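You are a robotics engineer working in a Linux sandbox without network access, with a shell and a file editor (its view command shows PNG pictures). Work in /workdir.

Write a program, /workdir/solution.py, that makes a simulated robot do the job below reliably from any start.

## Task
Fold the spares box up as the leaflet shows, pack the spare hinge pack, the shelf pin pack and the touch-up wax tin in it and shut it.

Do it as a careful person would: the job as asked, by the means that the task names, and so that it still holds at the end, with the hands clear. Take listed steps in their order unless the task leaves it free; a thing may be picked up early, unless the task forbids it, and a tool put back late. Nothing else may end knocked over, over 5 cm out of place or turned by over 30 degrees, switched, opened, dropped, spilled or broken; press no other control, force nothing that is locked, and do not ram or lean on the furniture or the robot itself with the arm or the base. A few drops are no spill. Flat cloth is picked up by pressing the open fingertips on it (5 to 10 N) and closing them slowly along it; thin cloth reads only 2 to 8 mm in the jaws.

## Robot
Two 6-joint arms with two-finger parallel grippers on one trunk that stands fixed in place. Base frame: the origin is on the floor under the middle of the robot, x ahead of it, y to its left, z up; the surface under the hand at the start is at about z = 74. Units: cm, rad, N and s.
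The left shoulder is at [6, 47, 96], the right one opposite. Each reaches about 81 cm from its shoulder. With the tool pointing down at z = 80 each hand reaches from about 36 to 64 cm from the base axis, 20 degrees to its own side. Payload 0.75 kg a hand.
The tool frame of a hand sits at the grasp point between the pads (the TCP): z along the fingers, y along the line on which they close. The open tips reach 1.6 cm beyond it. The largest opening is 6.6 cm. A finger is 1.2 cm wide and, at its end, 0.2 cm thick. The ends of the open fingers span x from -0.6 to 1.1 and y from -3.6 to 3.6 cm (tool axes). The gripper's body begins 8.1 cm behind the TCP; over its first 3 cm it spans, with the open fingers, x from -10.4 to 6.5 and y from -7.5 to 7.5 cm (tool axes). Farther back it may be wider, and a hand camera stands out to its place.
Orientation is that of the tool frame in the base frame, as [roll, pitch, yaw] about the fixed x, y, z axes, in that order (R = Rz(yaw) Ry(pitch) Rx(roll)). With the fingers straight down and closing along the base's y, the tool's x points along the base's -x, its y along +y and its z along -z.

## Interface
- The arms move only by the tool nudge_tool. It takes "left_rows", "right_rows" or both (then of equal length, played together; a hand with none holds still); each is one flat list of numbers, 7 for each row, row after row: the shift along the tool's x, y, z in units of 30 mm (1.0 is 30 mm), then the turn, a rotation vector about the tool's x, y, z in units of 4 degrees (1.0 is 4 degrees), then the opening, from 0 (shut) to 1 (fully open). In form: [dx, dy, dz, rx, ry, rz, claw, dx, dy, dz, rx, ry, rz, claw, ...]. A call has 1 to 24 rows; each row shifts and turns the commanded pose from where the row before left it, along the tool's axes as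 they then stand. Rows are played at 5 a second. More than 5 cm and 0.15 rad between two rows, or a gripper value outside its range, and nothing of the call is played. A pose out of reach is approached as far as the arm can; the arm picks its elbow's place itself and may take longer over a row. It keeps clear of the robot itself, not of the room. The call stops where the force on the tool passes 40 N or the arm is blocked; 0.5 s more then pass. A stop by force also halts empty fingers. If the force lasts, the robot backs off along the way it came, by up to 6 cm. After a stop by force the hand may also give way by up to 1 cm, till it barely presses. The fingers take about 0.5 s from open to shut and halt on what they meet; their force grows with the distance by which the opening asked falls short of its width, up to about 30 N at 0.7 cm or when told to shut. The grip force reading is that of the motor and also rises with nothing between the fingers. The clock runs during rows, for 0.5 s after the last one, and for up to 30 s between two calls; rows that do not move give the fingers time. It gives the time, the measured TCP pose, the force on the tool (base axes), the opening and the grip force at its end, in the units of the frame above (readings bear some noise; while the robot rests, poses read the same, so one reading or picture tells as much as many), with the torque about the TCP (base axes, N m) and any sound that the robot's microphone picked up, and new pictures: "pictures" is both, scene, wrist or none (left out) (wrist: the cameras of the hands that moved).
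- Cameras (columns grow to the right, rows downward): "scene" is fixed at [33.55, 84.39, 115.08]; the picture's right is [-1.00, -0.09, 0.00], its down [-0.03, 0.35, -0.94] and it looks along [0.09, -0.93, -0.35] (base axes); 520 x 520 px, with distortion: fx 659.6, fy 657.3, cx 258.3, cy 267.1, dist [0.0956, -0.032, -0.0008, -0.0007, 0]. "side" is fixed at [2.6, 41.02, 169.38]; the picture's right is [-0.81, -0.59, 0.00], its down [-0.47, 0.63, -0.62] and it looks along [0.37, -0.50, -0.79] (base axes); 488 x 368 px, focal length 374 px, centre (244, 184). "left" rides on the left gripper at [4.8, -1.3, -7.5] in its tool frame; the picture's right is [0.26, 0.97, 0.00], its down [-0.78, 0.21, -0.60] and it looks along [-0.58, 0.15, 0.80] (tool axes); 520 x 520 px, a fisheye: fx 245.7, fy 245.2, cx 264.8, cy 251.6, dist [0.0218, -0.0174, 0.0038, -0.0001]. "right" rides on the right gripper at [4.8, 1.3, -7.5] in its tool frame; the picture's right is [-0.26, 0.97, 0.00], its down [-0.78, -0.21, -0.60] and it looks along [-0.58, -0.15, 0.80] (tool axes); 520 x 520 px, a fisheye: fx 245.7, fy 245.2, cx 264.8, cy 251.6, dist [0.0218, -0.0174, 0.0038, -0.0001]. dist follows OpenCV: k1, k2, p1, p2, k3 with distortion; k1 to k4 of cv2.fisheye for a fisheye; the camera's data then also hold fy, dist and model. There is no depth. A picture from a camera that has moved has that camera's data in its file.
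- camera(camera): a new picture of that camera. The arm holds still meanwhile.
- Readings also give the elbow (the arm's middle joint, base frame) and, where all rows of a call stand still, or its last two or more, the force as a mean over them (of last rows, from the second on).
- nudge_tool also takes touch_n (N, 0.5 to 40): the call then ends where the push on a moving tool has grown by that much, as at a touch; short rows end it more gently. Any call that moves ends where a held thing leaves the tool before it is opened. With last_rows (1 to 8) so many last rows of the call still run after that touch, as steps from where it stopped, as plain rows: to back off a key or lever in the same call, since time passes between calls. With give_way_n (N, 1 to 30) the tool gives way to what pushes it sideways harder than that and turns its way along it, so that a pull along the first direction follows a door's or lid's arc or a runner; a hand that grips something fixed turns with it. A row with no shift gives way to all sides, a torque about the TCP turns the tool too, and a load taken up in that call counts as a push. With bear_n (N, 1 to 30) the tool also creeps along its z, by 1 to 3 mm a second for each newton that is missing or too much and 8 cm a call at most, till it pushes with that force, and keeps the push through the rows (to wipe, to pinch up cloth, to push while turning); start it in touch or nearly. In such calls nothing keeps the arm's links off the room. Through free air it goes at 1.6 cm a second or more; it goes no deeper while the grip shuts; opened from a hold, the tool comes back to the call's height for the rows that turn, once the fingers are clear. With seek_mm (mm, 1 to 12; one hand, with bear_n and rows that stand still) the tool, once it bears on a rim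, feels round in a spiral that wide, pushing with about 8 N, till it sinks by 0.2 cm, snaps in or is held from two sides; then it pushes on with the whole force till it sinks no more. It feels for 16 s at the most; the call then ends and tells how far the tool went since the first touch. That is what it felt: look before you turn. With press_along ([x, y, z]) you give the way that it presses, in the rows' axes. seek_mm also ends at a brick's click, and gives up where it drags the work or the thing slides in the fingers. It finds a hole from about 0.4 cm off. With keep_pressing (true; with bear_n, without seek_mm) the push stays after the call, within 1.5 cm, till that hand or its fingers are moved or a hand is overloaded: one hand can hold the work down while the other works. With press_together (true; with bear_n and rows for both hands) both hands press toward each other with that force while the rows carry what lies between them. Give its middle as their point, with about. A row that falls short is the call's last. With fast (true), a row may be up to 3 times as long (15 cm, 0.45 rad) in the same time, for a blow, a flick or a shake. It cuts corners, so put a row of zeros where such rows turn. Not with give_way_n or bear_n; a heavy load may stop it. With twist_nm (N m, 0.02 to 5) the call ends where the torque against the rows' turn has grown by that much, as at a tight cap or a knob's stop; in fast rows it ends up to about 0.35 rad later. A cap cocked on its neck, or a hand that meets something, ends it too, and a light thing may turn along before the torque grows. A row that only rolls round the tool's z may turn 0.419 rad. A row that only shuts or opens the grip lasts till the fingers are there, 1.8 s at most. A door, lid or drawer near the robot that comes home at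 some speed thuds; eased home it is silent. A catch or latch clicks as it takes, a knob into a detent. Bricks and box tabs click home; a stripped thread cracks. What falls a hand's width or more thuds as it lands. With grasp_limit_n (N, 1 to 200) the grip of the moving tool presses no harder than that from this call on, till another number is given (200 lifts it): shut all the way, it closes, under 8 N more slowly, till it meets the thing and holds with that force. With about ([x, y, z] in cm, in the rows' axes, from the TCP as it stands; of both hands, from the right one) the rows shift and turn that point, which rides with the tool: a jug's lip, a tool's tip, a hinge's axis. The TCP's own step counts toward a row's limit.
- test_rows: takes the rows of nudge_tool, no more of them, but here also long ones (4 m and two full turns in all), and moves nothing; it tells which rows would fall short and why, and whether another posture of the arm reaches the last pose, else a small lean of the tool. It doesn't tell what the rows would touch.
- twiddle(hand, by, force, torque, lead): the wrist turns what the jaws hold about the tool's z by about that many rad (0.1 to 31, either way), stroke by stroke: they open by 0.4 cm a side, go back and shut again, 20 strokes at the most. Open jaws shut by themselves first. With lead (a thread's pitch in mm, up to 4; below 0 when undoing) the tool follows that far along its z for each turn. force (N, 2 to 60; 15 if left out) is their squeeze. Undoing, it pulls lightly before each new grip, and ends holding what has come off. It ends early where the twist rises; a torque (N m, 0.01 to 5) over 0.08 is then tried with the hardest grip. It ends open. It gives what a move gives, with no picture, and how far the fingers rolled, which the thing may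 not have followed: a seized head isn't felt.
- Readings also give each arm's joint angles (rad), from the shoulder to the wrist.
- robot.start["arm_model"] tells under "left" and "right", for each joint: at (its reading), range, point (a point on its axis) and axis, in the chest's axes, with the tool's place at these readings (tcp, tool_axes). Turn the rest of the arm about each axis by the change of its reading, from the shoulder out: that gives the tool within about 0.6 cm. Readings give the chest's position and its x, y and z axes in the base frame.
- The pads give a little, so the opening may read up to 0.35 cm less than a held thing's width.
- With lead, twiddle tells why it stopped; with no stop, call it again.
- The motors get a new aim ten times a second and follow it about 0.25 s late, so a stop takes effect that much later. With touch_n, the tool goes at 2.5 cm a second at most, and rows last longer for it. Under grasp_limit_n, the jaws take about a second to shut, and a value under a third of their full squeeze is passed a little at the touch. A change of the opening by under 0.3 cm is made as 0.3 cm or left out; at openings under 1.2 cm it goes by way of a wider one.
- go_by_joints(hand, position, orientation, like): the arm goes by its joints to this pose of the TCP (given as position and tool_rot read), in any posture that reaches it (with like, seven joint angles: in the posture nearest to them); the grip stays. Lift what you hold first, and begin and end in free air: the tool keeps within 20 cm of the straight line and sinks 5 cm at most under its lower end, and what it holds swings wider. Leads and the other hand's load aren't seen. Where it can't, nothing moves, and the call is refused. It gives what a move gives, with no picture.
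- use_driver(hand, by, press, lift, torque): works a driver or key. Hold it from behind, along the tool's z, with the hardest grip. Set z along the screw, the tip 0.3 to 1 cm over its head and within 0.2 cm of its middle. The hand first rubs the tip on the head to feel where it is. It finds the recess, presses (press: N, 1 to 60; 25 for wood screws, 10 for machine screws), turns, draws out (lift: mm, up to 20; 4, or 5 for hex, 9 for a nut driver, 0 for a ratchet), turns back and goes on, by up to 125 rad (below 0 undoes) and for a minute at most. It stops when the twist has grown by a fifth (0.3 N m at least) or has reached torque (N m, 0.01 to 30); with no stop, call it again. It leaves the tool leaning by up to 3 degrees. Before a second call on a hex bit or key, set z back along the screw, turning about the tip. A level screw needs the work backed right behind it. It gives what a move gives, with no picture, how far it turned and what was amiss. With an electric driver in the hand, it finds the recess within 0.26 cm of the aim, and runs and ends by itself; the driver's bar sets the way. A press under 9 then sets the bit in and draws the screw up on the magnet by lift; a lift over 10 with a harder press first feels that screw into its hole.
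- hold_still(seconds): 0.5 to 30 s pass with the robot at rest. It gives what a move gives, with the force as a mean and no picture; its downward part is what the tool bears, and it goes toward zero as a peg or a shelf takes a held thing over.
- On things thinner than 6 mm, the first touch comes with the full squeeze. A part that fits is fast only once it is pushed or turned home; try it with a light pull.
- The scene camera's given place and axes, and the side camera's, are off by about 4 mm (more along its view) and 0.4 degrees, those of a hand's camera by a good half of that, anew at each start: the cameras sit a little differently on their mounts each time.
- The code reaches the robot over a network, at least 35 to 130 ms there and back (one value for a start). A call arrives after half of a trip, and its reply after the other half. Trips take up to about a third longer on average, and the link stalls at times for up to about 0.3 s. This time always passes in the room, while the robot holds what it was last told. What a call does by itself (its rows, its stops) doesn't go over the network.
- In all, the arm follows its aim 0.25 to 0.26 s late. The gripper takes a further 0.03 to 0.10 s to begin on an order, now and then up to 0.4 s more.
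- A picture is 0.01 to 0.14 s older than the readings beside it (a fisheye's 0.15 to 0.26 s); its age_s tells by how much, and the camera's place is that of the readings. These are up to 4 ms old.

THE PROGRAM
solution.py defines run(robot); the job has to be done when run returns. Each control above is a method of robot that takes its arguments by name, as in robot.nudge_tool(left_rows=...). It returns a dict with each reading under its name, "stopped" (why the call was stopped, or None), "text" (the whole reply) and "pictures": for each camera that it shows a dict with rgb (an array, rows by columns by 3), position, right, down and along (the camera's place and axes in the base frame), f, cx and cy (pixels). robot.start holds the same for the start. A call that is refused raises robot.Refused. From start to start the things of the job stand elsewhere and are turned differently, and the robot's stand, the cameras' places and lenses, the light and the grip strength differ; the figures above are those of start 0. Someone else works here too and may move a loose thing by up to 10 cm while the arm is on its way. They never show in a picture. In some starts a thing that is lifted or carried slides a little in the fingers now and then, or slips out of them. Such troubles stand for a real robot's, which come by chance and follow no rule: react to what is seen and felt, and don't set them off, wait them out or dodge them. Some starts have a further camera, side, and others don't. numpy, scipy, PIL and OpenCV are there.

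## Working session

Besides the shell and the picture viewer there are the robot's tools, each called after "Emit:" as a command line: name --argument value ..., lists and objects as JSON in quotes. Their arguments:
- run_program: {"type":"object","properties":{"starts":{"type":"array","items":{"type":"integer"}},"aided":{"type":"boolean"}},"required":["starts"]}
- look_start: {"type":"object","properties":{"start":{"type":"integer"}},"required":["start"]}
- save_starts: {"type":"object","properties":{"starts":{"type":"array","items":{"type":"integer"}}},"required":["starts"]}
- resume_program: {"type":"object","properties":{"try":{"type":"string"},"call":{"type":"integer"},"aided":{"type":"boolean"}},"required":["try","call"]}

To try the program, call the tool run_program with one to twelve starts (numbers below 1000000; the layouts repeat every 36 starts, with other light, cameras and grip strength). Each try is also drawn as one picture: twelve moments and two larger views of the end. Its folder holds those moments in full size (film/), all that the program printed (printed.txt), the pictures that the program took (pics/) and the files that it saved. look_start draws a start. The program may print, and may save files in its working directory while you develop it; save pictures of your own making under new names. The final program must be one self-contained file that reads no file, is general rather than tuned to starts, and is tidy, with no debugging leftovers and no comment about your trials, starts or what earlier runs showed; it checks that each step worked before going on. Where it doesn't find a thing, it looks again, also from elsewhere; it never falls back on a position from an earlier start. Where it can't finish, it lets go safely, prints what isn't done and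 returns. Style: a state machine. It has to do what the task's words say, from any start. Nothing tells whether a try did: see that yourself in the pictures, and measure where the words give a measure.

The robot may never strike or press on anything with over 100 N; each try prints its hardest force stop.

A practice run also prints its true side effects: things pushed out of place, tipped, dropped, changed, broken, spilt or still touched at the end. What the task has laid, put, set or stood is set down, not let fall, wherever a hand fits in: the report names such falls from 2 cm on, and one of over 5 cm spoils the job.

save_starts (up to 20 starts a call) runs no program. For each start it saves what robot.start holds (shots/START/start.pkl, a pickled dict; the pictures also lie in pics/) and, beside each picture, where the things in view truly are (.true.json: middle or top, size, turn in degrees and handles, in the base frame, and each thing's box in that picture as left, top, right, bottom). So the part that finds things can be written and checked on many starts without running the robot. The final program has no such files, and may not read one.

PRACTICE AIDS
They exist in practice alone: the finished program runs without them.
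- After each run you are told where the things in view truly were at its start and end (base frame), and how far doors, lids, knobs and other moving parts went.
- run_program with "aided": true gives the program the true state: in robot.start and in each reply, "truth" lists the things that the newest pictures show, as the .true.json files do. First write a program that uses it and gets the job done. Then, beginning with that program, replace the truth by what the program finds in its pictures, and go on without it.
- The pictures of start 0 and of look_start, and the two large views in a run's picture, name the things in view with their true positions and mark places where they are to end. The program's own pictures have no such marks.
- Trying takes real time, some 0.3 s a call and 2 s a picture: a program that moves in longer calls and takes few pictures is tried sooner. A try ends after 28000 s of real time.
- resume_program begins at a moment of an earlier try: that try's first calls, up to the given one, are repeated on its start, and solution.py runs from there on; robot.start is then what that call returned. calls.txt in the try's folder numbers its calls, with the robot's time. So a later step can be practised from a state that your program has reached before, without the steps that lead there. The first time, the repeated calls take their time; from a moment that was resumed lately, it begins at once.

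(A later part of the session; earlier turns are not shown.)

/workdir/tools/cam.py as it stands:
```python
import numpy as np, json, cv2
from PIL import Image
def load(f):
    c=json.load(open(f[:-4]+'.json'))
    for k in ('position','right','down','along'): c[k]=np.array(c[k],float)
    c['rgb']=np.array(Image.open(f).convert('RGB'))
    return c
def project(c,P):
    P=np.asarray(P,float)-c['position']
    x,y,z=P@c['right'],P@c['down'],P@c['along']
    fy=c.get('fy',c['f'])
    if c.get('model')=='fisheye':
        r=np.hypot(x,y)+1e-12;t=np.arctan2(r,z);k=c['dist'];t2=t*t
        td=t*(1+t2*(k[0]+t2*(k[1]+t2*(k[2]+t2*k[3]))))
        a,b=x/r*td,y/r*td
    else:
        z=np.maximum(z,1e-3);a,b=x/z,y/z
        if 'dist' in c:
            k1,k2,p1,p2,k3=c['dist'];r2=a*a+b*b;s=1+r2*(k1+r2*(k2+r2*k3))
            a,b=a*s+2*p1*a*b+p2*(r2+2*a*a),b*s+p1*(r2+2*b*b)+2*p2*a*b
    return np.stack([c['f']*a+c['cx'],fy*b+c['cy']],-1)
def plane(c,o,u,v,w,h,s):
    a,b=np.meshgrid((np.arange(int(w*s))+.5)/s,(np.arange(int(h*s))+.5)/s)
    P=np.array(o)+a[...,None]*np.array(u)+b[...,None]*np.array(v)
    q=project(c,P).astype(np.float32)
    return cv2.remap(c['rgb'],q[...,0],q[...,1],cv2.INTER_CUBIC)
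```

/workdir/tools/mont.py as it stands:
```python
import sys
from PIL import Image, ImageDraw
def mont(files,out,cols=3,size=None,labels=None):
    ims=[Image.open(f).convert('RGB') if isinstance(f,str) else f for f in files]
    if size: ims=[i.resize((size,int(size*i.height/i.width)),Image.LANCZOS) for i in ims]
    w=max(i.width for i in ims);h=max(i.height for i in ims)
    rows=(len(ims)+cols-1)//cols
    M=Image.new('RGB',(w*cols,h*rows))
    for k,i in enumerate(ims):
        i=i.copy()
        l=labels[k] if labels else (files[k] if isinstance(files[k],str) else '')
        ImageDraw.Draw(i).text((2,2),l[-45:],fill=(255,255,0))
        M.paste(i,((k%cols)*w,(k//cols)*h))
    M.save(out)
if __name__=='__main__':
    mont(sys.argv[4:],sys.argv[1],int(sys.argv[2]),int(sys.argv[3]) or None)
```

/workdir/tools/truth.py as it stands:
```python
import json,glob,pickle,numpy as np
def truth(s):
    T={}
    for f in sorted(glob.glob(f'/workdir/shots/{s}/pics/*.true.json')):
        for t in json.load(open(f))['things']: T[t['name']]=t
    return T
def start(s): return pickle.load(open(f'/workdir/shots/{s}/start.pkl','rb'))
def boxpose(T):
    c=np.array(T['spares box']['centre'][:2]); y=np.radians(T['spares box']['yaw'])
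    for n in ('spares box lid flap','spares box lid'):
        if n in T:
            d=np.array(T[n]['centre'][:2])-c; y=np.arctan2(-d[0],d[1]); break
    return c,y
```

View /workdir/v/a.png

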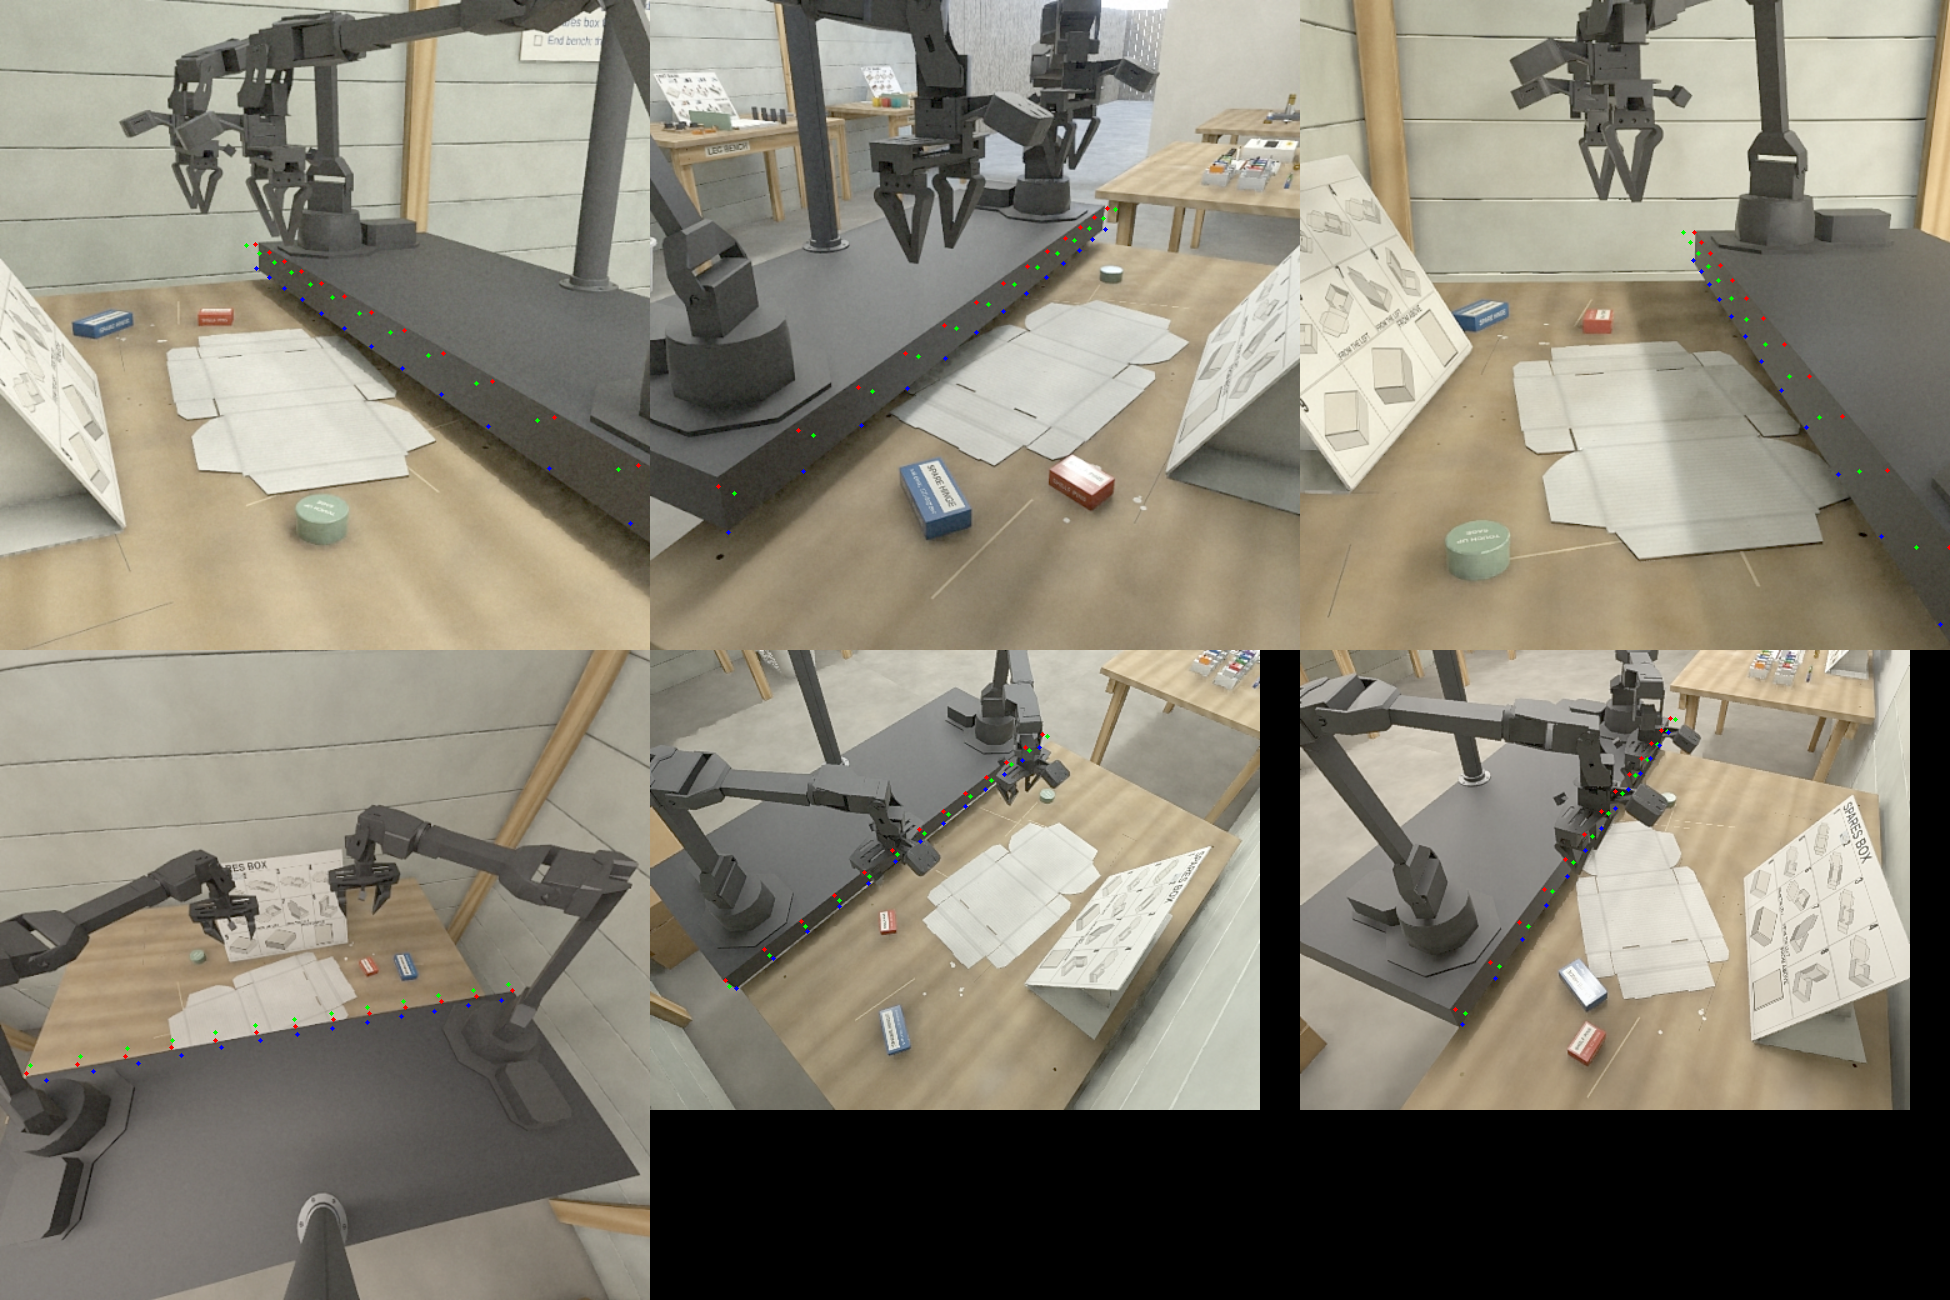

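```bash
cd /workdir; python3 -c "
import sys; sys.path.insert(0,'tools')
from truth import *
from cam import *
from mont import mont
ims=[]
for s in range(36):
    c=load(f'shots/{s}/pics/000_side.png')
    S=2.6
    im=plane(c,[90,60,74],[0,-1,0],[-1,0,0],120,85,S).copy()
    for x in (17,40,50,60): cv2.line(im,(0,int((90-x)*S)),(400,int((90-x)*S)),(255,0,0) if x!=50 else (0,0,255),1)
    cv2.line(im,(int(60*S),0),(int(60*S),400),(255,0,0),1)
    ims.append(Image.fromarray(im))
mont(ims,'v/a.png',6,None,[str(s) for s in range(36)])
"
```

```text
(no output)
```

View /workdir/v/a.png

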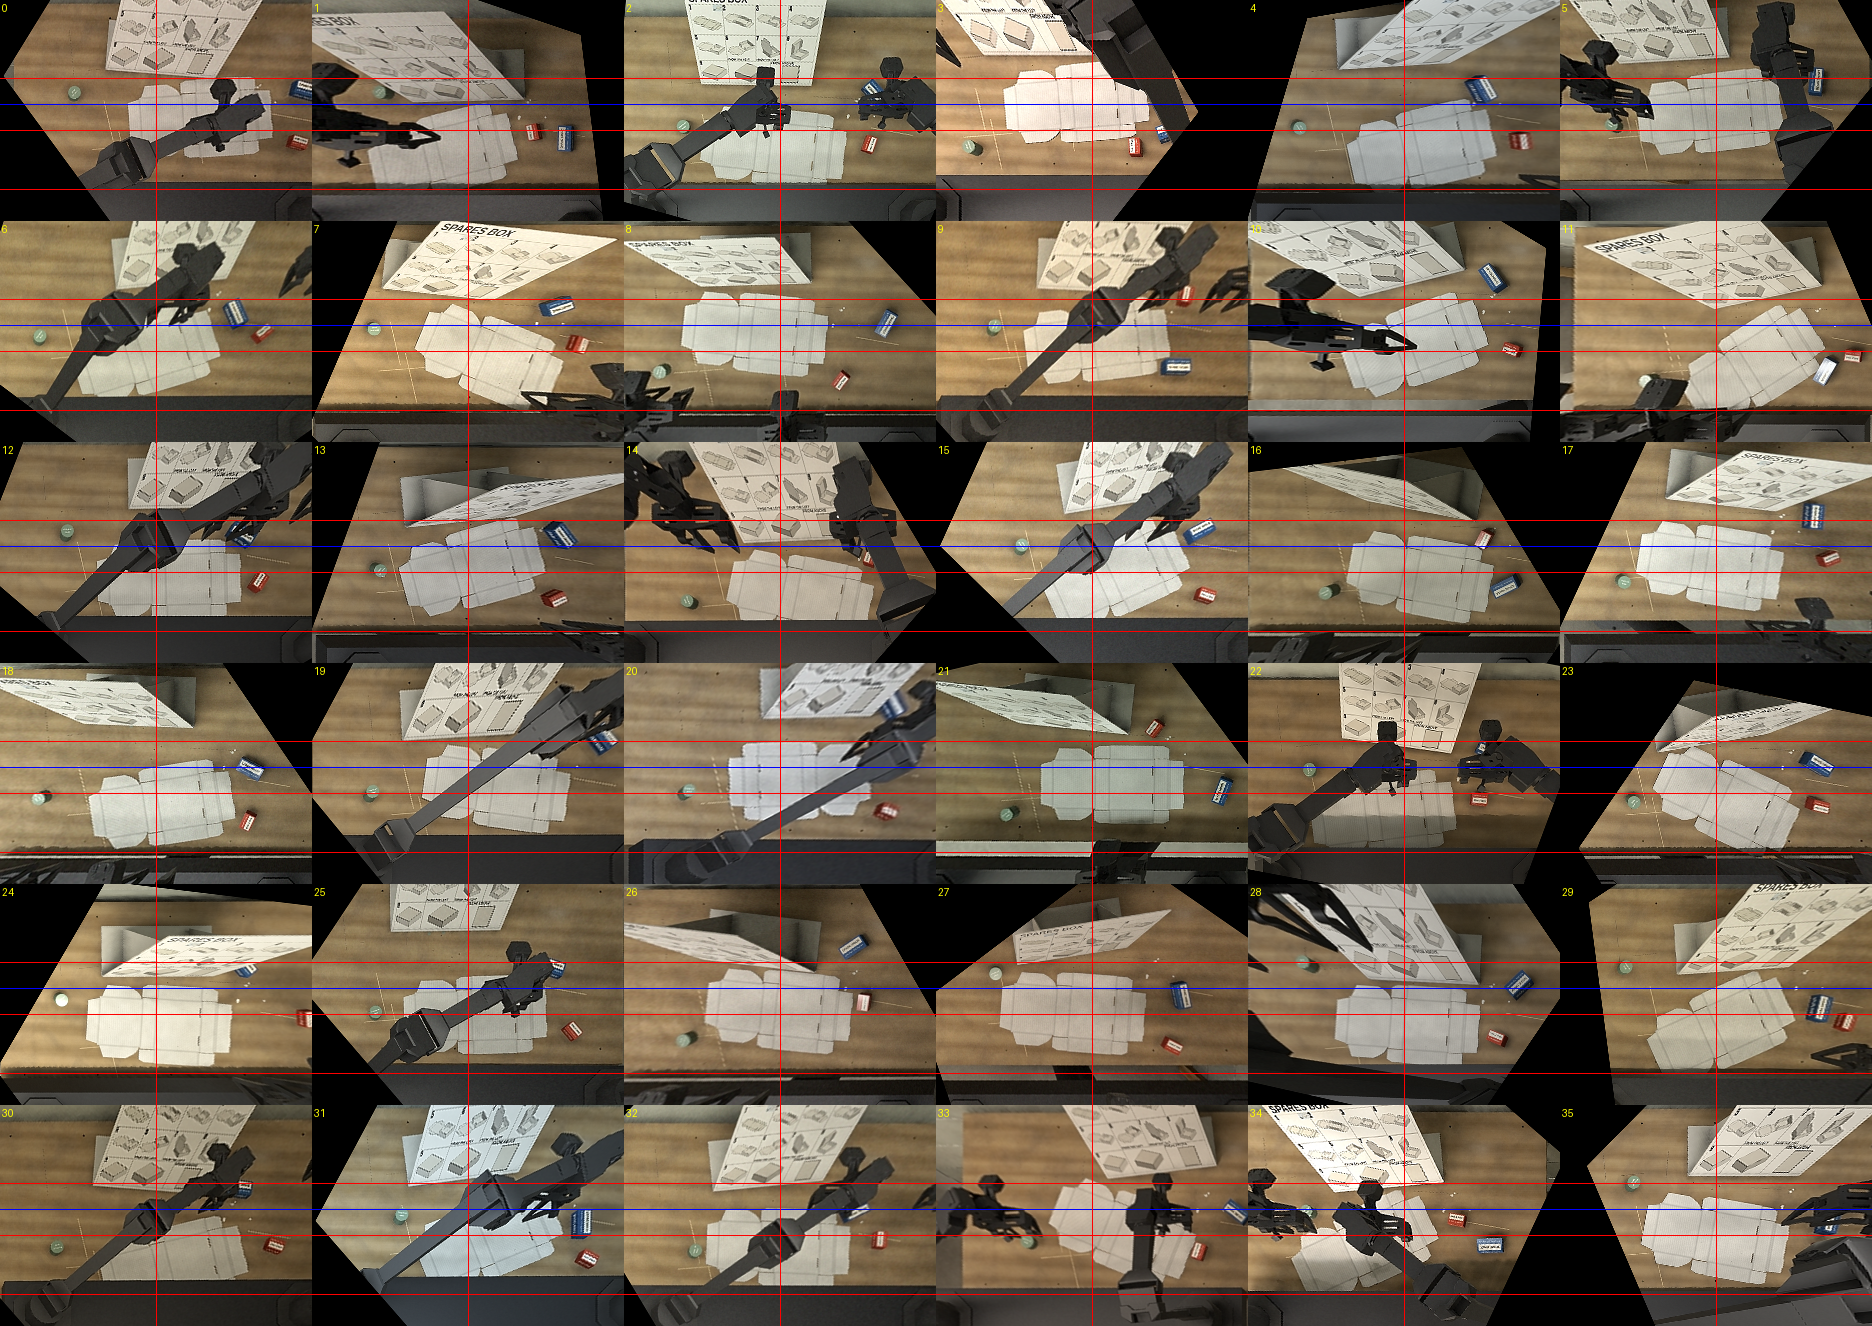

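```bash
cd /workdir
mkdir -p dev; cat > dev/kin.py <<'E'
import numpy as np
from scipy.spatial.transform import Rotation as Rot
def rotv(v): return Rot.from_rotvec(v).as_matrix()
def logR(R): return Rot.from_matrix(R).as_rotvec()
def Rx(a): return rotv([np.radians(a),0,0])
def Ry(a): return rotv([0,np.radians(a),0])
def Rz(a): return rotv([0,0,np.radians(a)])
DOWN=np.diag([-1.,1,-1])
J=[0,1,3,4,5,6]
class Kin:
    def __init__(s,m,chest=(0,0,96)):
        s.at=np.array(m['at'])[J];s.pt=np.array(m['point'])[J]+chest;s.ax=np.array(m['axis'])[J];s.ax/=np.linalg.norm(s.ax,axis=1)[:,None]
        s.rng=np.array(m['range'])[J];s.p0=np.array(m['tcp'])+chest;s.R0=Rot.from_matrix(np.array(m['tool_axes']).T).as_matrix()
    def fk(s,q,jac=False):
        R=np.eye(3);t=np.zeros(3);P=[];A=[]
        for i in range(6):
            P.append(R@s.pt[i]+t);A.append(R@s.ax[i])
            Q=rotv(s.ax[i]*(q[i]-s.at[i]));t=t+R@(s.pt[i]-Q@s.pt[i]);R=R@Q
        p=R@s.p0+t;R=R@s.R0
        if jac:
            A=np.array(A);P=np.array(P)
            return p,R,np.r_[np.cross(A,p-P).T,A.T],P
        return p,R
    def ik(s,p,R,q):
        q=np.array(q,float)
        for it in range(60):
            a,A,Jm,_=s.fk(q,True)
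            e=np.r_[p-a,20*logR(R@A.T)];Jm[3:]*=20
            if np.linalg.norm(e)<1e-3:break
            d=np.linalg.solve(Jm.T@Jm+.5*np.eye(6),Jm.T@e)
            q=np.clip(q+d/max(1,abs(d).max()/.3),s.rng[:,0],s.rng[:,1])
        return q,np.linalg.norm(e)
E
cat > dev/bot.py <<'E'
import numpy as np, pickle
from kin import *
np.set_printoptions(precision=2,suppress=True,linewidth=200)
H=('left','right')
def pose(r,h): return np.array(r[h+'_position'],float), Rot.from_euler('xyz',r[h+'_tool_rot']).as_matrix()
def interp(p,R,g,p2,R2,g2,step,ang,n=None):
    rv=logR(R.T@R2)
    n=n or int(max(1,np.ceil(np.linalg.norm(p2-p)/step),np.ceil(np.linalg.norm(rv)/ang)))
    return [(p+(p2-p)*(i+1)/n,R@rotv(rv*(i+1)/n),g+(g2-g)*(i+1)/n) for i in range(n)]
class Bot:
    def __init__(s,robot,state=None):
        s.robot=robot;s.r=robot.start;s.log=[];s.T={}
        import pickle as pk
        m=s.r.get('arm_model') or pk.load(open('/workdir/shots/0/start.pkl','rb'))['arm_model']
        s.kin={h:Kin(m[h]) for h in H}
        s.cmd={h:[*pose(s.r,h),min(1,s.r[h+'_grip_width']/6.6)] for h in H}
        s.note(s.r)
    def note(s,r):
        s.r=r if 'left_position' in r else s.r
        for t in r.get('truth') or []: s.T[t['name'].replace('spares box ','')]=t
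    def q(s,h): return np.array(s.r[h+'_joint angles'])[J]
    def pose(s,h): return pose(s.r,h)
    def rec(s,r,kind):
        s.note(r);s.log.append(dict(kind=kind,cmd={h:list(s.cmd[h]) for h in H},r=r))
    def save(s): pickle.dump(s.log,open('log.pkl','wb'))
    def joints(s,h,p,R):
        r=s.robot.go_by_joints(hand=h,position=[float(x) for x in p],orientation=[float(x) for x in Rot.from_matrix(R).as_euler('xyz')])
        s.cmd[h][:2]=np.array(p,float),R;s.rec(r,'joints');return r
    def play(s,paths,pics='none',**kw):
        n=max(len(v) for v in paths.values())
        for i in range(0,n,24):
            a={};end={}
            for h,P in paths.items():
                P=(list(P)+[P[-1]]*(n-len(P)))[i:i+24];p,R,g=s.cmd[h];rows=[]
                for p2,R2,g2 in P:
                    rows+=list(R.T@(p2-p)/3)+list(np.degrees(logR(R.T@R2))/4)+[min(1,max(0,g2))];p,R,g=p2,R2,g2
                a[h+'_rows']=[float(x) for x in rows];end[h]=[p,R,g]
            r=s.robot.nudge_tool(**a,pictures=pics if i+24>=n else 'none',**kw)
            s.cmd.update(end)
            if r['stopped']:
                print('STOP',r['stopped'])
                for h in paths: s.cmd[h][:2]=pose(r,h)
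            s.rec(r,'rows')
            if r['stopped']:break
        return r
    def path(s,h,pts,step=2.5,ang=.12):
        p,R,g=s.cmd[h];out=[]
        for w in pts:
            w=list(w)+[None]*(3-len(w))
            p2=p if w[0] is None else np.array(w[0],float);R2=R if w[1] is None else w[1];g2=g if w[2] is None else w[2]
            out+=interp(p,R,g,p2,R2,g2,step,ang);p,R,g=p2,R2,g2
        return out
    def go(s,h,p=None,R=None,g=None,step=2.5,ang=.12,rest=0,show=True,**kw):
        P=s.path(h,[(p,R,g)],step,ang);r=s.play({h:P+[P[-1]]*rest},**kw)
        if show:s.show(h)
        return r
    def show(s,h):
        p,R=s.pose(h);c=s.cmd[h]
        print(f'#{len(s.log)}',h[0],'cmd',c[0],'err',p-c[0],np.degrees(logR(R@c[1].T)),'F',s.r[h+'_force'],'w',s.r[h+'_grip_width'],s.r[h+'_grip_force'],'t',s.r['time_s'],[l for l in s.r['text'].split('\n') if 'sound' in l or 'short' in l])
    def angles(s): print('   ',' '.join(f"{''.join(w[0] for w in n.split()) if n not in('lid',) else n}={t['now']:.0f}" for n,t in sorted(s.T.items()) if 'now' in t),'| box',s.T['spares box']['centre'],s.T['spares box']['yaw'],s.T['spares box']['tilt'])
E
cat > solution.py <<'E'
import sys; sys.path.insert(0,'/workdir/dev')
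from bot import *
def run(robot):
    b=Bot(robot);rng=np.random.default_rng(1)
    for h,sg in (('right',-1),('left',1)):
        b.joints(h,[35,sg*40,100],Rz(-sg*0)@DOWN);b.show(h)
    for h,sg in (('right',-1),('left',1)):
        k=0
        while k<22:
            p=np.array([rng.uniform(30,48),sg*rng.uniform(-8,22),rng.uniform(78,92)])
            hd=-sg*57
            R=Rz(hd+rng.uniform(-40,40))@Ry(-rng.uniform(-5,45))@Rz(rng.uniform(-80,80))@DOWN
            q,e=b.kin[h].ik(p,R,b.q(h))
            if e>.01 or q[2]<.35 or abs(q[3])>1.5 or abs(q[4])<.25 or abs(q[5])>2.8:continue
            if min((p+R@np.array(o))[2] for o in([-10,0,-11],[6.5,0,-7],[0,7.5,-8],[0,-7.5,-8],[0,3.6,1.6],[0,-3.6,1.6]))<76.5 or min((p+R@np.array(o))[0] for o in([-10,0,-11],[6.5,0,-7],[0,7.5,-8],[0,-7.5,-8]))<20:continue
            k+=1
            b.go(h,p,R,pics='wrist')
            if k%4==0:
                for i in range(2):
                    b.rec(robot.hold_still(seconds=2),'hold');b.show(h)
        b.go(h,[35,sg*40,100],DOWN)
    b.save()
E
```

```text
(no output)
```

Emit:
run_program --starts '[25]' --aided true

```text
start 25: the program ran to its end; ended at 178 s after 68 calls; force stops 0; side effects: none; picture: runs/004_start25/film.png
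truly, at the start (base frame, cm): spares box middle [39.7, -10.0, 74.1], turned 2.0 degrees; spare hinge pack middle [57.3, -30.9, 75.2], turned -109.0 degrees; spares box inside top [39.7, -9.9, 74.3], turned 2.0 degrees; shelf pin pack middle [33.1, -39.2, 75.1], turned -139.0 degrees; touch-up wax tin middle [39.7, 35.8, 75.2], turned -72.0 degrees; spares box left back ear middle [27.0, 0.9, 74.1], turned to 0.0 degrees (shut 90.0, open 0.0); spares box left lid wing middle [27.8, 12.1, 74.1], turned to 0.0 degrees (shut 90.0, open 0.0); spares box inner wall middle [40.1, -27.3, 74.1], turned to -0.0 degrees (shut 90.0, open 0.0); spares box back wall middle [39.3, 1.3, 74.1], turned to -0.0 degrees (shut 90.0, open 0.0); spares box lid middle [39.0, 12.1, 74.1], turned to 0.0 degrees (shut 90.0, open 0.0); spares box wall top middle [40.1, -24.4, 74.1], turned to -0.0 degrees (shut 90.0, open 0.0); spares box left side middle [27.3, -10.4, 74.1], turned to 0.0 degrees (shut 90.0, open 0.0); spares box front wall middle [40.0, -21.4, 74.1], turned to -0.0 degrees (shut 90.0, open 0.0); spares box right front ear middle [52.3, -21.0, 74.1], turned to -0.0 degrees (shut 90.0, open 0.0); spares box lid flap middle [38.8, 22.4, 74.1], turned to 0.0 degrees (shut 90.0, open 0.0); spares box left front ear middle [27.7, -21.6, 74.1], turned to -0.0 degrees (shut 90.0, open 0.0)
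truly, at the end (base frame, cm): spares box middle [39.5, -9.9, 74.2], turned 2.0 degrees; spare hinge pack middle [57.3, -30.9, 75.2], turned -109.0 degrees; spares box inside top [39.5, -9.8, 74.3], turned 2.0 degrees; shelf pin pack middle [33.1, -39.2, 75.1], turned -139.0 degrees; touch-up wax tin middle [39.7, 35.8, 75.2], turned -72.0 degrees; spares box inner wall middle [40.0, -27.2, 74.2], turned to 0.0 degrees (shut 90.0, open 0.0); spares box wall top middle [39.9, -24.2, 74.2], turned to 0.0 degrees (shut 90.0, open 0.0); spares box lid flap middle [38.7, 22.5, 74.1], turned to 0.0 degrees (shut 90.0, open 0.0); spares box front wall middle [39.8, -21.3, 74.2], turned to -0.0 degrees (shut 90.0, open 0.0); spares box left front ear middle [27.5, -21.5, 74.2], turned to -0.0 degrees (shut 90.0, open 0.0); spares box right front ear middle [52.1, -20.9, 74.2], turned to -0.0 degrees (shut 90.0, open 0.0); spares box lid middle [39.0, 12.2, 74.2], turned to -0.0 degrees (shut 90.0, open 0.0); spares box left lid wing middle [27.7, 12.2, 74.2], turned to -0.0 degrees (shut 90.0, open 0.0); spares box left side middle [27.2, -10.3, 74.2], turned to 0.0 degrees (shut 90.0, open 0.0); spares box right lid wing middle [50.2, 12.8, 74.2], turned to -0.0 degrees (shut 90.0, open 0.0); spares box right side middle [51.9, -9.6, 74.2], turned to 0.0 degrees (shut 90.0, open 0.0)
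truly, parts that move: spares box left back ear turns from 90 (shut) to 0 (open) degrees: 0 at the start, 0 to 0 on the way, 0 at the end; spares box left lid wing turns from 90 (shut) to 0 (open) degrees: 0 at the start, 0 to 0 on the way, -0 at the end; spares box inner wall turns from 90 (shut) to 0 (open) degrees: -0 at the start, -0 to -0 on the way, 0 at the end; spares box back wall turns from 90 (shut) to 0 (open) degrees: -0 at the start, -0 to -0 on the way, 0 at the end; spares box lid turns from 90 (shut) to 0 (open) degrees: 0 at the start, 0 to 0 on the way, -0 at the end; spares box wall top turns from 90 (shut) to 0 (open) degrees: -0 at the start, -0 to -0 on the way, 0 at the end; spares box left side turns from 90 (shut) to 0 (open) degrees: 0 at the start, 0 to 0 on the way, 0 at the end; spares box front wall turns from 90 (shut) to 0 (open) degrees: -0 at the start, -0 to -0 on the way, -0 at the end
.53 14.82 78.37] err [-0.77  0.43 -1.04] [1.16 1.4  0.07] F [5.5, -5.8, -4.7] w 6.59 0.1 t 119.6 []
#48 l cmd [32.3  -1.32 85.87] err [-0.48  0.58 -1.18] [ 1.2   0.94 -0.01] F [-3.1, 7.2, 1.4] w 6.59 0.0 t 121.7 []
#49 l cmd [45.5  13.97 86.43] err [-0.43  0.36 -0.8 ] [0.48 1.02 0.06] F [-5.6, 2.7, 1.0] w 6.59 0.0 t 124.3 []
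#50 l cmd [31.35 20.89 85.56] err [-0.16  0.24 -0.64] [0.56 0.9  0.03] F [6.5, -6.9, -6.3] w 6.59 0.0 t 127.7 []
#51 l cmd [30.61 -2.4  87.45] err [-0.21  0.66 -0.78] [ 0.83  0.41 -0.37] F [-7.2, 13.1, 0.3] w 6.59 0.0 t 130.3 []
#52 l cmd [30.61 -2.4  87.45] err [-0.2   0.59 -0.75] [ 0.79  0.52 -0.38] F [-8.1, 14.4, -0.5] w 6.59 0.0 t 132.8 []
#53 l cmd [30.61 -2.4  87.45] err [-0.19  0.57 -0.74] [ 0.79  0.52 -0.38] F [-5.8, 11.4, -0.7] w 6.59 0.1 t 135.4 []
#54 l cmd [32.78  7.31 80.02] err [-0.36  0.61 -1.56] [1.44 1.11 0.18] F [5.9, -10.7, -6.0] w 6.59 0.0 t 139.5 []
#55 l cmd [30.83 -2.75 80.69] err [-0.16  0.54 -0.66] [ 0.85  0.39 -0.1 ] F [-5.8, 12.0, 1.5] w 6.59 0.1 t 143.7 []
#56 l cmd [32.13  2.81 79.31] err [-0.27  0.48 -1.28] [1.19 0.77 0.57] F [4.5, -9.8, -2.7] w 6.59 0.0 t 147.5 []
#57 l cmd [35.19 -5.07 88.37] err [-0.29  0.78 -2.26] [2.28 1.59 0.59] F [0.0, -2.2, -4.0] w 6.59 0.0 t 149.3 []
#58 l cmd [35.19 -5.07 88.37] err [-0.23  0.67 -2.11] [2.01 1.35 0.51] F [1.1, -1.0, -2.7] w 6.59 0.0 t 151.8 []
#59 l cmd [35.19 -5.07 88.37] err [-0.2   0.63 -2.01] [1.95 1.25 0.52] F [1.3, -1.1, -3.2] w 6.59 0.2 t 154.4 []
#60 l cmd [37.73 12.56 80.19] err [-0.07  0.08 -0.18] [-0.14  0.14  0.48] F [0.2, -1.2, 3.0] w 6.59 0.1 t 156.5 []
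#61 l cmd [33.9   4.44 84.49] err [-0.89  0.73 -1.79] [ 1.91  1.46 -0.3 ] F [4.5, -5.9, -4.9] w 6.59 0.1 t 158.1 []
#62 l cmd [44.87 -6.14 79.3 ] err [-0.38  0.58 -0.85] [ 0.87  0.72 -0.14] F [-8.1, 15.2, 3.6] w 6.59 0.1 t 160.5 []
#63 l cmd [32.38  3.6  82.75] err [-0.24  0.4  -1.46] [1.39 0.82 0.23] F [6.0, -11.4, -6.0] w 6.59 0.0 t 162.7 []
#64 l cmd [32.38  3.6  82.75] err [-0.27  0.45 -1.44] [1.46 0.93 0.33] F [5.4, -10.0, -5.2] w 6.59 0.0 t 165.2 []
#65 l cmd [32.38  3.6  82.75] err [-0.29  0.48 -1.4 ] [1.46 0.93 0.33] F [4.5, -7.6, -4.9] w 6.59 0.1 t 167.8 []
#66 l cmd [46.68 10.67 79.63] err [-0.41  0.51 -0.61] [0.52 0.78 0.05] F [-7.6, 6.1, 2.6] w 6.59 0.1 t 170.2 []
#67 l cmd [42.07 12.79 80.29] err [-0.36  0.45 -0.42] [ 0.57  0.57 -0.24] F [-9.1, 8.5, 1.9] w 6.59 0.0 t 174.8 []
#68 l cmd [ 35.  40. 100.] err [-0.17  0.15 -0.52] [ 0.32  1.09 -0.09] F [7.2, -2.2, -0.8] w 6.59 0.1 t 178.2 []
```

```bash
cd /workdir; cat > tools/ident.py <<'E'
import sys,pickle; sys.path.insert(0,'/workdir/dev')
from bot import *
L=pickle.load(open(sys.argv[1]+'/log.pkl','rb'))
m=pickle.load(open('/workdir/shots/0/start.pkl','rb'))['arm_model']
np.set_printoptions(precision=1,suppress=True,linewidth=220,formatter={'float':lambda x:'%5.1f'%x})
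for h in H:
    K=Kin(m[h]);prev=None
    for i,e in enumerate(L):
        r=e['r'];q=np.array(r[h+'_joint angles'])[J];qc,err=K.ik(*e['cmd'][h][:2],q)
        p,R,Jm,P=K.fk(q,True);Jm[:3]/=100
        tau=Jm.T@np.r_[r[h+'_force'],r[h+'_torque']]
        if prev is not None and (abs(qc-prev).max()>.01 or e['kind']=='hold' and (i>35)==(h=='left')):
            print(h[0],i+1,e['kind'][0],'dq',np.degrees(qc-prev).round(),'err mrad',1000*(q-qc),'tau',tau*10,'r %.0f fk %.2f'%(np.hypot(*(p-P[1])[:2]),np.linalg.norm(p-r[h+'_position'])))
        prev=qc
E
python3 tools/ident.py runs/004_start25
```

```text
l 2 j dq [-48.0 -32.0  52.0  -0.0 -20.0 -48.0] err mrad [ -0.4  19.9   0.4   1.8   3.3   1.4] tau [  2.8   2.1 -24.9   1.8 -15.3   0.0] r 30 fk 0.02
l 36 r dq [ 31.0  32.0  -1.0  -8.0 -52.0 -53.0] err mrad [ -3.9   7.8  14.9  -6.3  -2.1   6.6] tau [  2.7   0.4  27.4   0.6  16.0  -0.5] r 45 fk 0.04
l 37 r dq [  1.0  40.0 -79.0   8.0  59.0  94.0] err mrad [  0.1  -2.1  32.2  -1.4 -11.9  -6.7] tau [  1.5  19.8  40.0  -0.3  37.8  -0.3] r 59 fk 0.06
l 38 r dq [ 14.0 -28.0  57.0 -10.0 -40.0  59.0] err mrad [ -0.0  38.0   1.9   8.5  -2.3  -9.7] tau [ -0.1   3.7 -36.6  -1.4 -23.7   0.2] r 51 fk 0.05
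l 39 r dq [-19.0  -7.0   4.0  21.0   3.0 -81.0] err mrad [  0.1  30.9  18.4   4.1  -4.2  -4.9] tau [ -0.0  26.7   8.6  -1.7  -4.4  -0.6] r 48 fk 0.10
l 40 h dq [  0.0   0.0  -0.0  -0.0   0.0   0.0] err mrad [  0.1  28.9  17.4   5.1  -2.2  -4.9] tau [ -1.4  20.6   3.8  -0.2  -3.9   0.3] r 48 fk 0.08
l 41 h dq [ -0.0   0.0  -0.0  -0.0   0.0   0.0] err mrad [  0.1  26.9  15.4   5.1  -2.2  -4.9] tau [ -2.5  27.7   7.9  -0.5  -3.8   0.7] r 48 fk 0.05
l 42 r dq [ -6.0 -26.0  35.0  19.0 -17.0 -109.0] err mrad [ -1.8  23.3  -3.6  -5.1   5.9   0.4] tau [  1.6   6.0 -23.3   1.6 -14.7  -1.1] r 37 fk 0.01
l 43 r dq [ 13.0  55.0 -82.0 -28.0  51.0  67.0] err mrad [  0.3  -2.6  23.9   1.5  -7.7  -3.2] tau [  1.7  11.1  37.0   1.0  31.8  -0.1] r 56 fk 0.03
l 44 r dq [  1.0 -18.0  24.0  -1.0 -45.0  29.0] err mrad [ -1.9  34.5   0.6  13.3  11.7 -14.1] tau [ -5.8   8.8 -33.2  -0.1 -23.8   0.4] r 63 fk 0.10
l 45 r dq [ -3.0 -10.0  38.0   7.0  -6.0 -47.0] err mrad [  5.6  21.0   8.9   6.0   4.7   3.0] tau [ -1.6   9.0 -28.3   1.5 -16.4   0.9] r 44 fk 0.04
l 46 h dq [ -0.0   0.0  -0.0   0.0   0.0  -0.0] err mrad [  5.6  19.0  10.9   4.0   2.7   3.0] tau [ -1.8  11.2 -23.5   1.2 -14.6   0.9] r 44 fk 0.04
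l 47 h dq [  0.0   0.0  -0.0  -0.0   0.0   0.0] err mrad [  5.6  17.0  12.9   4.0   2.7   3.0] tau [ -0.8   6.9 -21.1   1.5 -12.4   0.8] r 43 fk 0.08
l 48 r dq [ 15.0  -0.0 -11.0   2.0 -10.0  30.0] err mrad [  0.4   9.0  20.3  11.3  -2.8  -7.7] tau [ -3.9   3.8  24.8  -0.3  13.8   0.7] r 54 fk 0.04
l 49 r dq [-29.0  -2.0   3.0  32.0  15.0 -116.0] err mrad [ -2.6   7.1  15.5   4.9  -0.1  -6.6] tau [  7.2  -0.1  16.8  -2.9   8.4  -0.9] r 51 fk 0.04
l 50 r dq [ 17.0 -21.0  31.0 -53.0 -11.0 154.0] err mrad [ -3.4  14.9   4.8   9.8  -2.8  -9.1] tau [  0.4  10.1 -23.2   0.3 -15.7   0.7] r 36 fk 0.04
l 51 r dq [ 15.0  39.0 -72.0  11.0  51.0  44.0] err mrad [ -2.3  -7.1  40.5   1.5 -16.2  -9.0] tau [  3.6  10.9  38.5   0.5  28.4  -0.5] r 54 fk 0.04
l 52 h dq [ -0.0   0.0  -0.0   0.0   0.0  -0.0] err mrad [ -2.3  -5.1  34.5   1.5 -13.2  -9.0] tau [  4.8  15.6  43.9   0.9  30.5  -0.4] r 55 fk 0.01
l 53 h dq [ -0.0   0.0  -0.0   0.0   0.0  -0.0] err mrad [ -2.3  -4.1  33.5   1.5 -13.2  -9.0] tau [  1.1  13.7  34.8  -0.6  23.5  -0.6] r 55 fk 0.04
l 54 r dq [ -7.0 -11.0  36.0  -3.0 -31.0 -123.0] err mrad [ -1.3  27.4   8.0   3.9  -4.0  -1.2] tau [  5.6   9.5 -29.7   0.2 -20.4  -0.6] r 47 fk 0.06
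l 55 r dq [  8.0   8.0 -14.0  -1.0  -2.0 125.0] err mrad [ -1.6   1.9  17.0   2.5  -3.9  -6.7] tau [ -1.6  10.7  39.7   1.7  22.4   0.9] r 55 fk 0.06
l 56 r dq [ -5.0  -1.0   4.0   3.0   7.0 -112.0] err mrad [ -0.0  21.2   7.7   0.6  -4.2  10.2] tau [  5.1  -5.3 -32.2   2.1 -20.5   0.6] r 51 fk 0.03
l 57 r dq [  3.0  -1.0 -13.0  -9.0  -1.0 -25.0] err mrad [ -1.9  27.2  17.5   4.2   3.8   4.7] tau [  5.6  24.3  11.0   3.1   1.6   0.6] r 59 fk 0.04
l 58 h dq [ -0.0   0.0  -0.0   0.0   0.0  -0.0] err mrad [ -1.9  25.2  15.5   2.2   1.8   4.7] tau [ -3.8  16.8   7.8   0.6   1.8   0.8] r 59 fk 0.05
l 59 h dq [ -0.0   0.0  -0.0   0.0   0.0  -0.0] err mrad [ -1.9  25.2  14.5   2.2   0.8   4.7] tau [ -4.6  19.2   8.5   0.5   1.4   0.9] r 59 fk 0.03
l 60 r dq [-15.0  -1.0  15.0   9.0  14.0 -34.0] err mrad [ -1.7   0.9   6.4   4.9  -5.6   4.0] tau [  2.2 -17.7 -12.9   2.2  -3.7   0.9] r 47 fk 0.04
l 61 r dq [ 11.0  -5.0  -0.0  -6.0  -8.0  45.0] err mrad [  6.5  19.7  30.0   3.9  -6.4   0.1] tau [ -3.5  16.6 -10.0  -0.5 -11.3   0.5] r 50 fk 0.09
l 62 r dq [  1.0  27.0 -36.0 -20.0  -5.0  68.0] err mrad [ -0.3  -6.0  38.1   0.7 -12.2   3.7] tau [-15.4   5.2  33.1   2.0  27.2   0.7] r 65 fk 0.08
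l 63 r dq [  2.0 -27.0  41.0  15.0  -3.0 -52.0] err mrad [  0.2  26.4   2.9   0.2  -0.6   5.9] tau [  4.8   8.9 -32.0  -1.4 -25.4  -0.4] r 50 fk 0.04
l 64 h dq [ -0.0   0.0  -0.0   0.0   0.0  -0.0] err mrad [  0.2  24.4   4.9   0.2  -0.6   5.9] tau [  3.4   7.0 -28.9  -1.7 -22.7  -0.2] r 50 fk 0.07
l 65 h dq [  0.0  -0.0   0.0  -0.0  -0.0   0.0] err mrad [  0.2  24.4   5.9   0.2   1.4   5.9] tau [  1.2   9.7 -20.0  -1.4 -17.3  -0.4] r 50 fk 0.04
l 66 r dq [-26.0  10.0 -12.0  32.0   4.0 -104.0] err mrad [ -4.1   0.1  23.4   2.8  -5.7  -7.2] tau [  3.0   2.9  26.9  -3.4  18.1  -0.6] r 54 fk 0.08
l 67 r dq [  7.0  -2.0   1.0 -20.0  13.0 152.0] err mrad [ -0.1   0.3  16.3   0.2  -2.1  -5.4] tau [  1.3   8.3  36.5  -0.6  22.6  -0.7] r 49 fk 0.09
l 68 r dq [-30.0 -51.0  34.0   2.0  16.0 -10.0] err mrad [ -2.4   8.9   7.4  -0.2   1.3  -5.6] tau [  1.6   2.9 -20.1   0.1 -17.1  -0.2] r 30 fk 0.05
r 3 r dq [ 21.0  36.0  -6.0  14.0 -35.0 -70.0] err mrad [ -0.6   4.7  16.7  -6.0  -1.4   8.9] tau [  0.8   7.2  35.3  -2.6  21.0  -0.2] r 42 fk 0.01
r 4 r dq [ 19.0   9.0 -24.0 -44.0  -5.0 105.0] err mrad [ -6.3   2.9  20.1  10.0  -8.5  -9.2] tau [ -6.3   0.2  30.7   3.4  18.0   0.4] r 57 fk 0.06
r 5 r dq [ -8.0  -9.0  17.0  31.0  14.0 -41.0] err mrad [  1.2  32.7   2.4  -4.8 -12.1   1.3] tau [  0.9   7.0 -33.0  -0.7 -26.0  -0.5] r 43 fk 0.05
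r 6 r dq [ 16.0   5.0 -20.0 -10.0  -1.0 -57.0] err mrad [  1.9   1.6  21.9   1.2   2.0   3.2] tau [ -3.4   5.3  36.5   0.7  26.1  -0.3] r 54 fk 0.03
r 7 h dq [  0.0   0.0  -0.0  -0.0   0.0   0.0] err mrad [  1.9   3.6  19.9   1.2   2.0   3.2] tau [ -5.4   6.2  32.7   0.4  22.9   0.2] r 54 fk 0.06
r 8 h dq [ -0.0   0.0  -0.0   0.0   0.0  -0.0] err mrad [  1.9   3.6  17.9   1.2  -0.0   3.2] tau [ -3.6   1.2  25.4   0.5  19.1   0.3] r 54 fk 0.06
r 9 r dq [-23.0   8.0 -11.0  10.0  17.0 -26.0] err mrad [ -0.9  -5.9  38.7  -2.4 -18.7   7.3] tau [  3.1  10.0  40.5   0.4  26.6  -0.1] r 52 fk 0.06
r 10 r dq [ 15.0   4.0  -5.0  14.0 -18.0 -24.0] err mrad [  0.3   4.2  20.3 -11.3   4.9   8.0] tau [  7.6  10.4  40.1  -2.0  29.8  -0.8] r 61 fk 0.06
r 11 r dq [ 12.0 -22.0  45.0 -48.0 -16.0 112.0] err mrad [ -5.4  29.0   2.3   6.4  -9.3  -6.6] tau [  2.1  11.0 -29.4  -2.1 -20.5   0.9] r 46 fk 0.03
r 12 r dq [-12.0  15.0 -40.0  36.0  20.0 -59.0] err mrad [  1.3  -0.4  28.6  -3.1 -10.3  -0.2] tau [  0.2   8.2  39.2  -1.3  26.2  -0.4] r 58 fk 0.06
r 13 h dq [  0.0   0.0  -0.0  -0.0   0.0   0.0] err mrad [  1.3   4.6  18.6   0.9  -3.3  -0.2] tau [ -2.5  10.1  37.5  -1.0  23.9   0.3] r 58 fk 0.01
r 14 h dq [ -0.0   0.0  -0.0  -0.0   0.0   0.0] err mrad [  1.3   4.6  16.6   0.9  -1.3  -0.2] tau [  5.5   9.7  31.8   1.1  20.2   0.2] r 58 fk 0.03
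r 15 r dq [ -6.0 -21.0  38.0   1.0   0.0 -36.0] err mrad [  5.9  31.6  -8.9   2.2   2.4   8.7] tau [  5.1   4.2 -33.1   3.9 -25.5   0.6] r 40 fk 0.05
r 16 r dq [  9.0  17.0 -23.0  30.0 -20.0  35.0] err mrad [  2.3   7.9  17.4  -5.8   4.4  -3.5] tau [  5.9  -3.9  28.6  -3.5  20.1  -0.9] r 59 fk 0.05
r 17 r dq [  3.0   6.0  -6.0 -15.0  -4.0  54.0] err mrad [  1.2  10.1  11.5   3.6   2.0   0.6] tau [  8.8   8.6  38.9  -0.5  21.3   0.6] r 62 fk 0.02
r 18 r dq [ -8.0 -15.0  13.0 -17.0  34.0 -47.0] err mrad [  2.5  34.5   0.2   4.5  -7.8   1.4] tau [  1.8  -0.1 -40.8   2.0 -31.1   0.1] r 45 fk 0.04
r 19 h dq [ -0.0   0.0  -0.0   0.0   0.0  -0.0] err mrad [  2.5  32.5   3.2   2.5  -7.8   1.4] tau [  2.0   3.0 -31.5   2.6 -25.8   0.9] r 45 fk 0.06
r 20 h dq [ -0.0   0.0  -0.0   0.0   0.0   0.0] err mrad [  2.5  31.5   3.2   2.5  -7.8   1.4] tau [ -1.0   7.5 -27.2   0.5 -24.3   0.3] r 45 fk 0.03
r 21 r dq [  0.0  14.0 -13.0 -24.0 -22.0  20.0] err mrad [ -2.2   6.2  25.9  12.7  -1.3  -9.1] tau [ -4.1   3.0  32.9   3.3  23.2   0.5] r 57 fk 0.03
r 22 r dq [-16.0 -21.0  36.0  24.0 -26.0  65.0] err mrad [  3.1  30.0  -2.8   1.8  10.8 -10.1] tau [  5.7   9.0 -26.9   0.2 -12.9  -0.6] r 48 fk 0.05
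r 23 r dq [ 19.0  46.0 -84.0  -6.0  64.0   7.0] err mrad [ -2.6  -9.3  65.2   1.3 -34.4  -1.5] tau [ -3.7  27.0  50.6   0.3  45.8   0.2] r 61 fk 0.06
r 24 r dq [ -6.0 -44.0  88.0  38.0 -59.0 -94.0] err mrad [  4.7  28.3   1.1 -15.8  -3.3  14.9] tau [ -3.7  12.7 -25.5   1.1 -12.8  -0.4] r 44 fk 0.05
r 25 h dq [  0.0  -0.0  -0.0  -0.0   0.0   0.0] err mrad [  4.7  26.3   5.1 -10.8  -4.3  13.9] tau [ -4.7   8.7 -26.8   1.1 -13.1  -0.4] r 44 fk 0.04
r 26 h dq [  0.0  -0.0   0.0  -0.0  -0.0   0.0] err mrad [  4.7  26.3   5.1  -6.8  -4.3  11.9] tau [ -2.0   7.8 -22.8   0.8 -10.2  -0.8] r 44 fk 0.04
r 27 r dq [ -7.0   8.0 -30.0 -32.0  22.0  89.0] err mrad [  2.8   1.7  22.4   2.3  -0.6  -6.5] tau [  3.8  -1.0  20.4   0.5  15.2  -0.3] r 53 fk 0.05
r 28 r dq [ 13.0  20.0 -21.0  -5.0  -4.0 -32.0] err mrad [  7.3   5.7  25.3  -0.3   0.5   1.8] tau [  4.4   9.6  38.7   0.7  25.9  -0.5] r 62 fk 0.10
r 29 r dq [-15.0 -30.0  39.0   6.0   2.0  -0.0] err mrad [ -4.6  35.5 -10.8  -1.0   3.6 -10.9] tau [  3.7   4.5 -33.6   0.6 -23.7  -0.6] r 46 fk 0.02
r 30 r dq [ 23.0  26.0 -33.0  -8.0  15.0  -2.0] err mrad [  8.2  -3.4  33.7   4.3 -11.9   7.3] tau [ -3.0  16.3  43.3   1.5  25.4   0.4] r 55 fk 0.03
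r 31 h dq [ -0.0   0.0  -0.0   0.0   0.0  -0.0] err mrad [  8.2  -1.4  28.7   2.3  -7.9   7.3] tau [ -3.3  11.8  37.6   1.1  22.9   0.5] r 55 fk 0.01
r 32 h dq [ -0.0   0.0  -0.0   0.0   0.0  -0.0] err mrad [  8.2  -1.4  26.7   2.3  -7.9   7.3] tau [ -0.8  10.0  32.3   1.8  19.7   0.6] r 55 fk 0.07
r 33 r dq [-33.0 -15.0  16.0  28.0  -6.0 -138.0] err mrad [  0.3  19.2  16.7  -5.4  -3.3  -2.4] tau [  5.6  20.7  29.6  -4.1  11.3  -0.6] r 52 fk 0.06
r 34 r dq [ 17.0  18.0 -16.0 -23.0   7.0 176.0] err mrad [ -2.6   6.6  15.1  -2.5  -2.6  -8.4] tau [  0.7  10.9  40.4  -1.1  25.5  -0.5] r 54 fk 0.04
r 35 r dq [-34.0 -56.0  41.0  -1.0  20.0 -36.0] err mrad [  2.1  20.1   4.0   2.8  -5.6   1.0] tau [  0.6  -1.2 -29.0   1.2 -20.6   0.1] r 30 fk 0.05
```

```bash
cd /workdir; python3 -c "
import sys; sys.path.insert(0,'tools')
from truth import *
from cam import *
from mont import mont
import glob
fs=sorted(glob.glob('runs/004_start25/pics/*.png'))[4:]
T=truth(25);c,y=boxpose(T);u=np.array([np.cos(y),np.sin(y),0]);v=np.array([-np.sin(y),np.cos(y),0])
ims=[Image.fromarray(plane(load(f),np.r_[c,74.25]-17*u+37*v,u,-v,34,60,5)) for f in fs]
mont(ims,'v/a.png',11,None,[f[-13:] for f in fs])
"
```

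```text
(no output)
```

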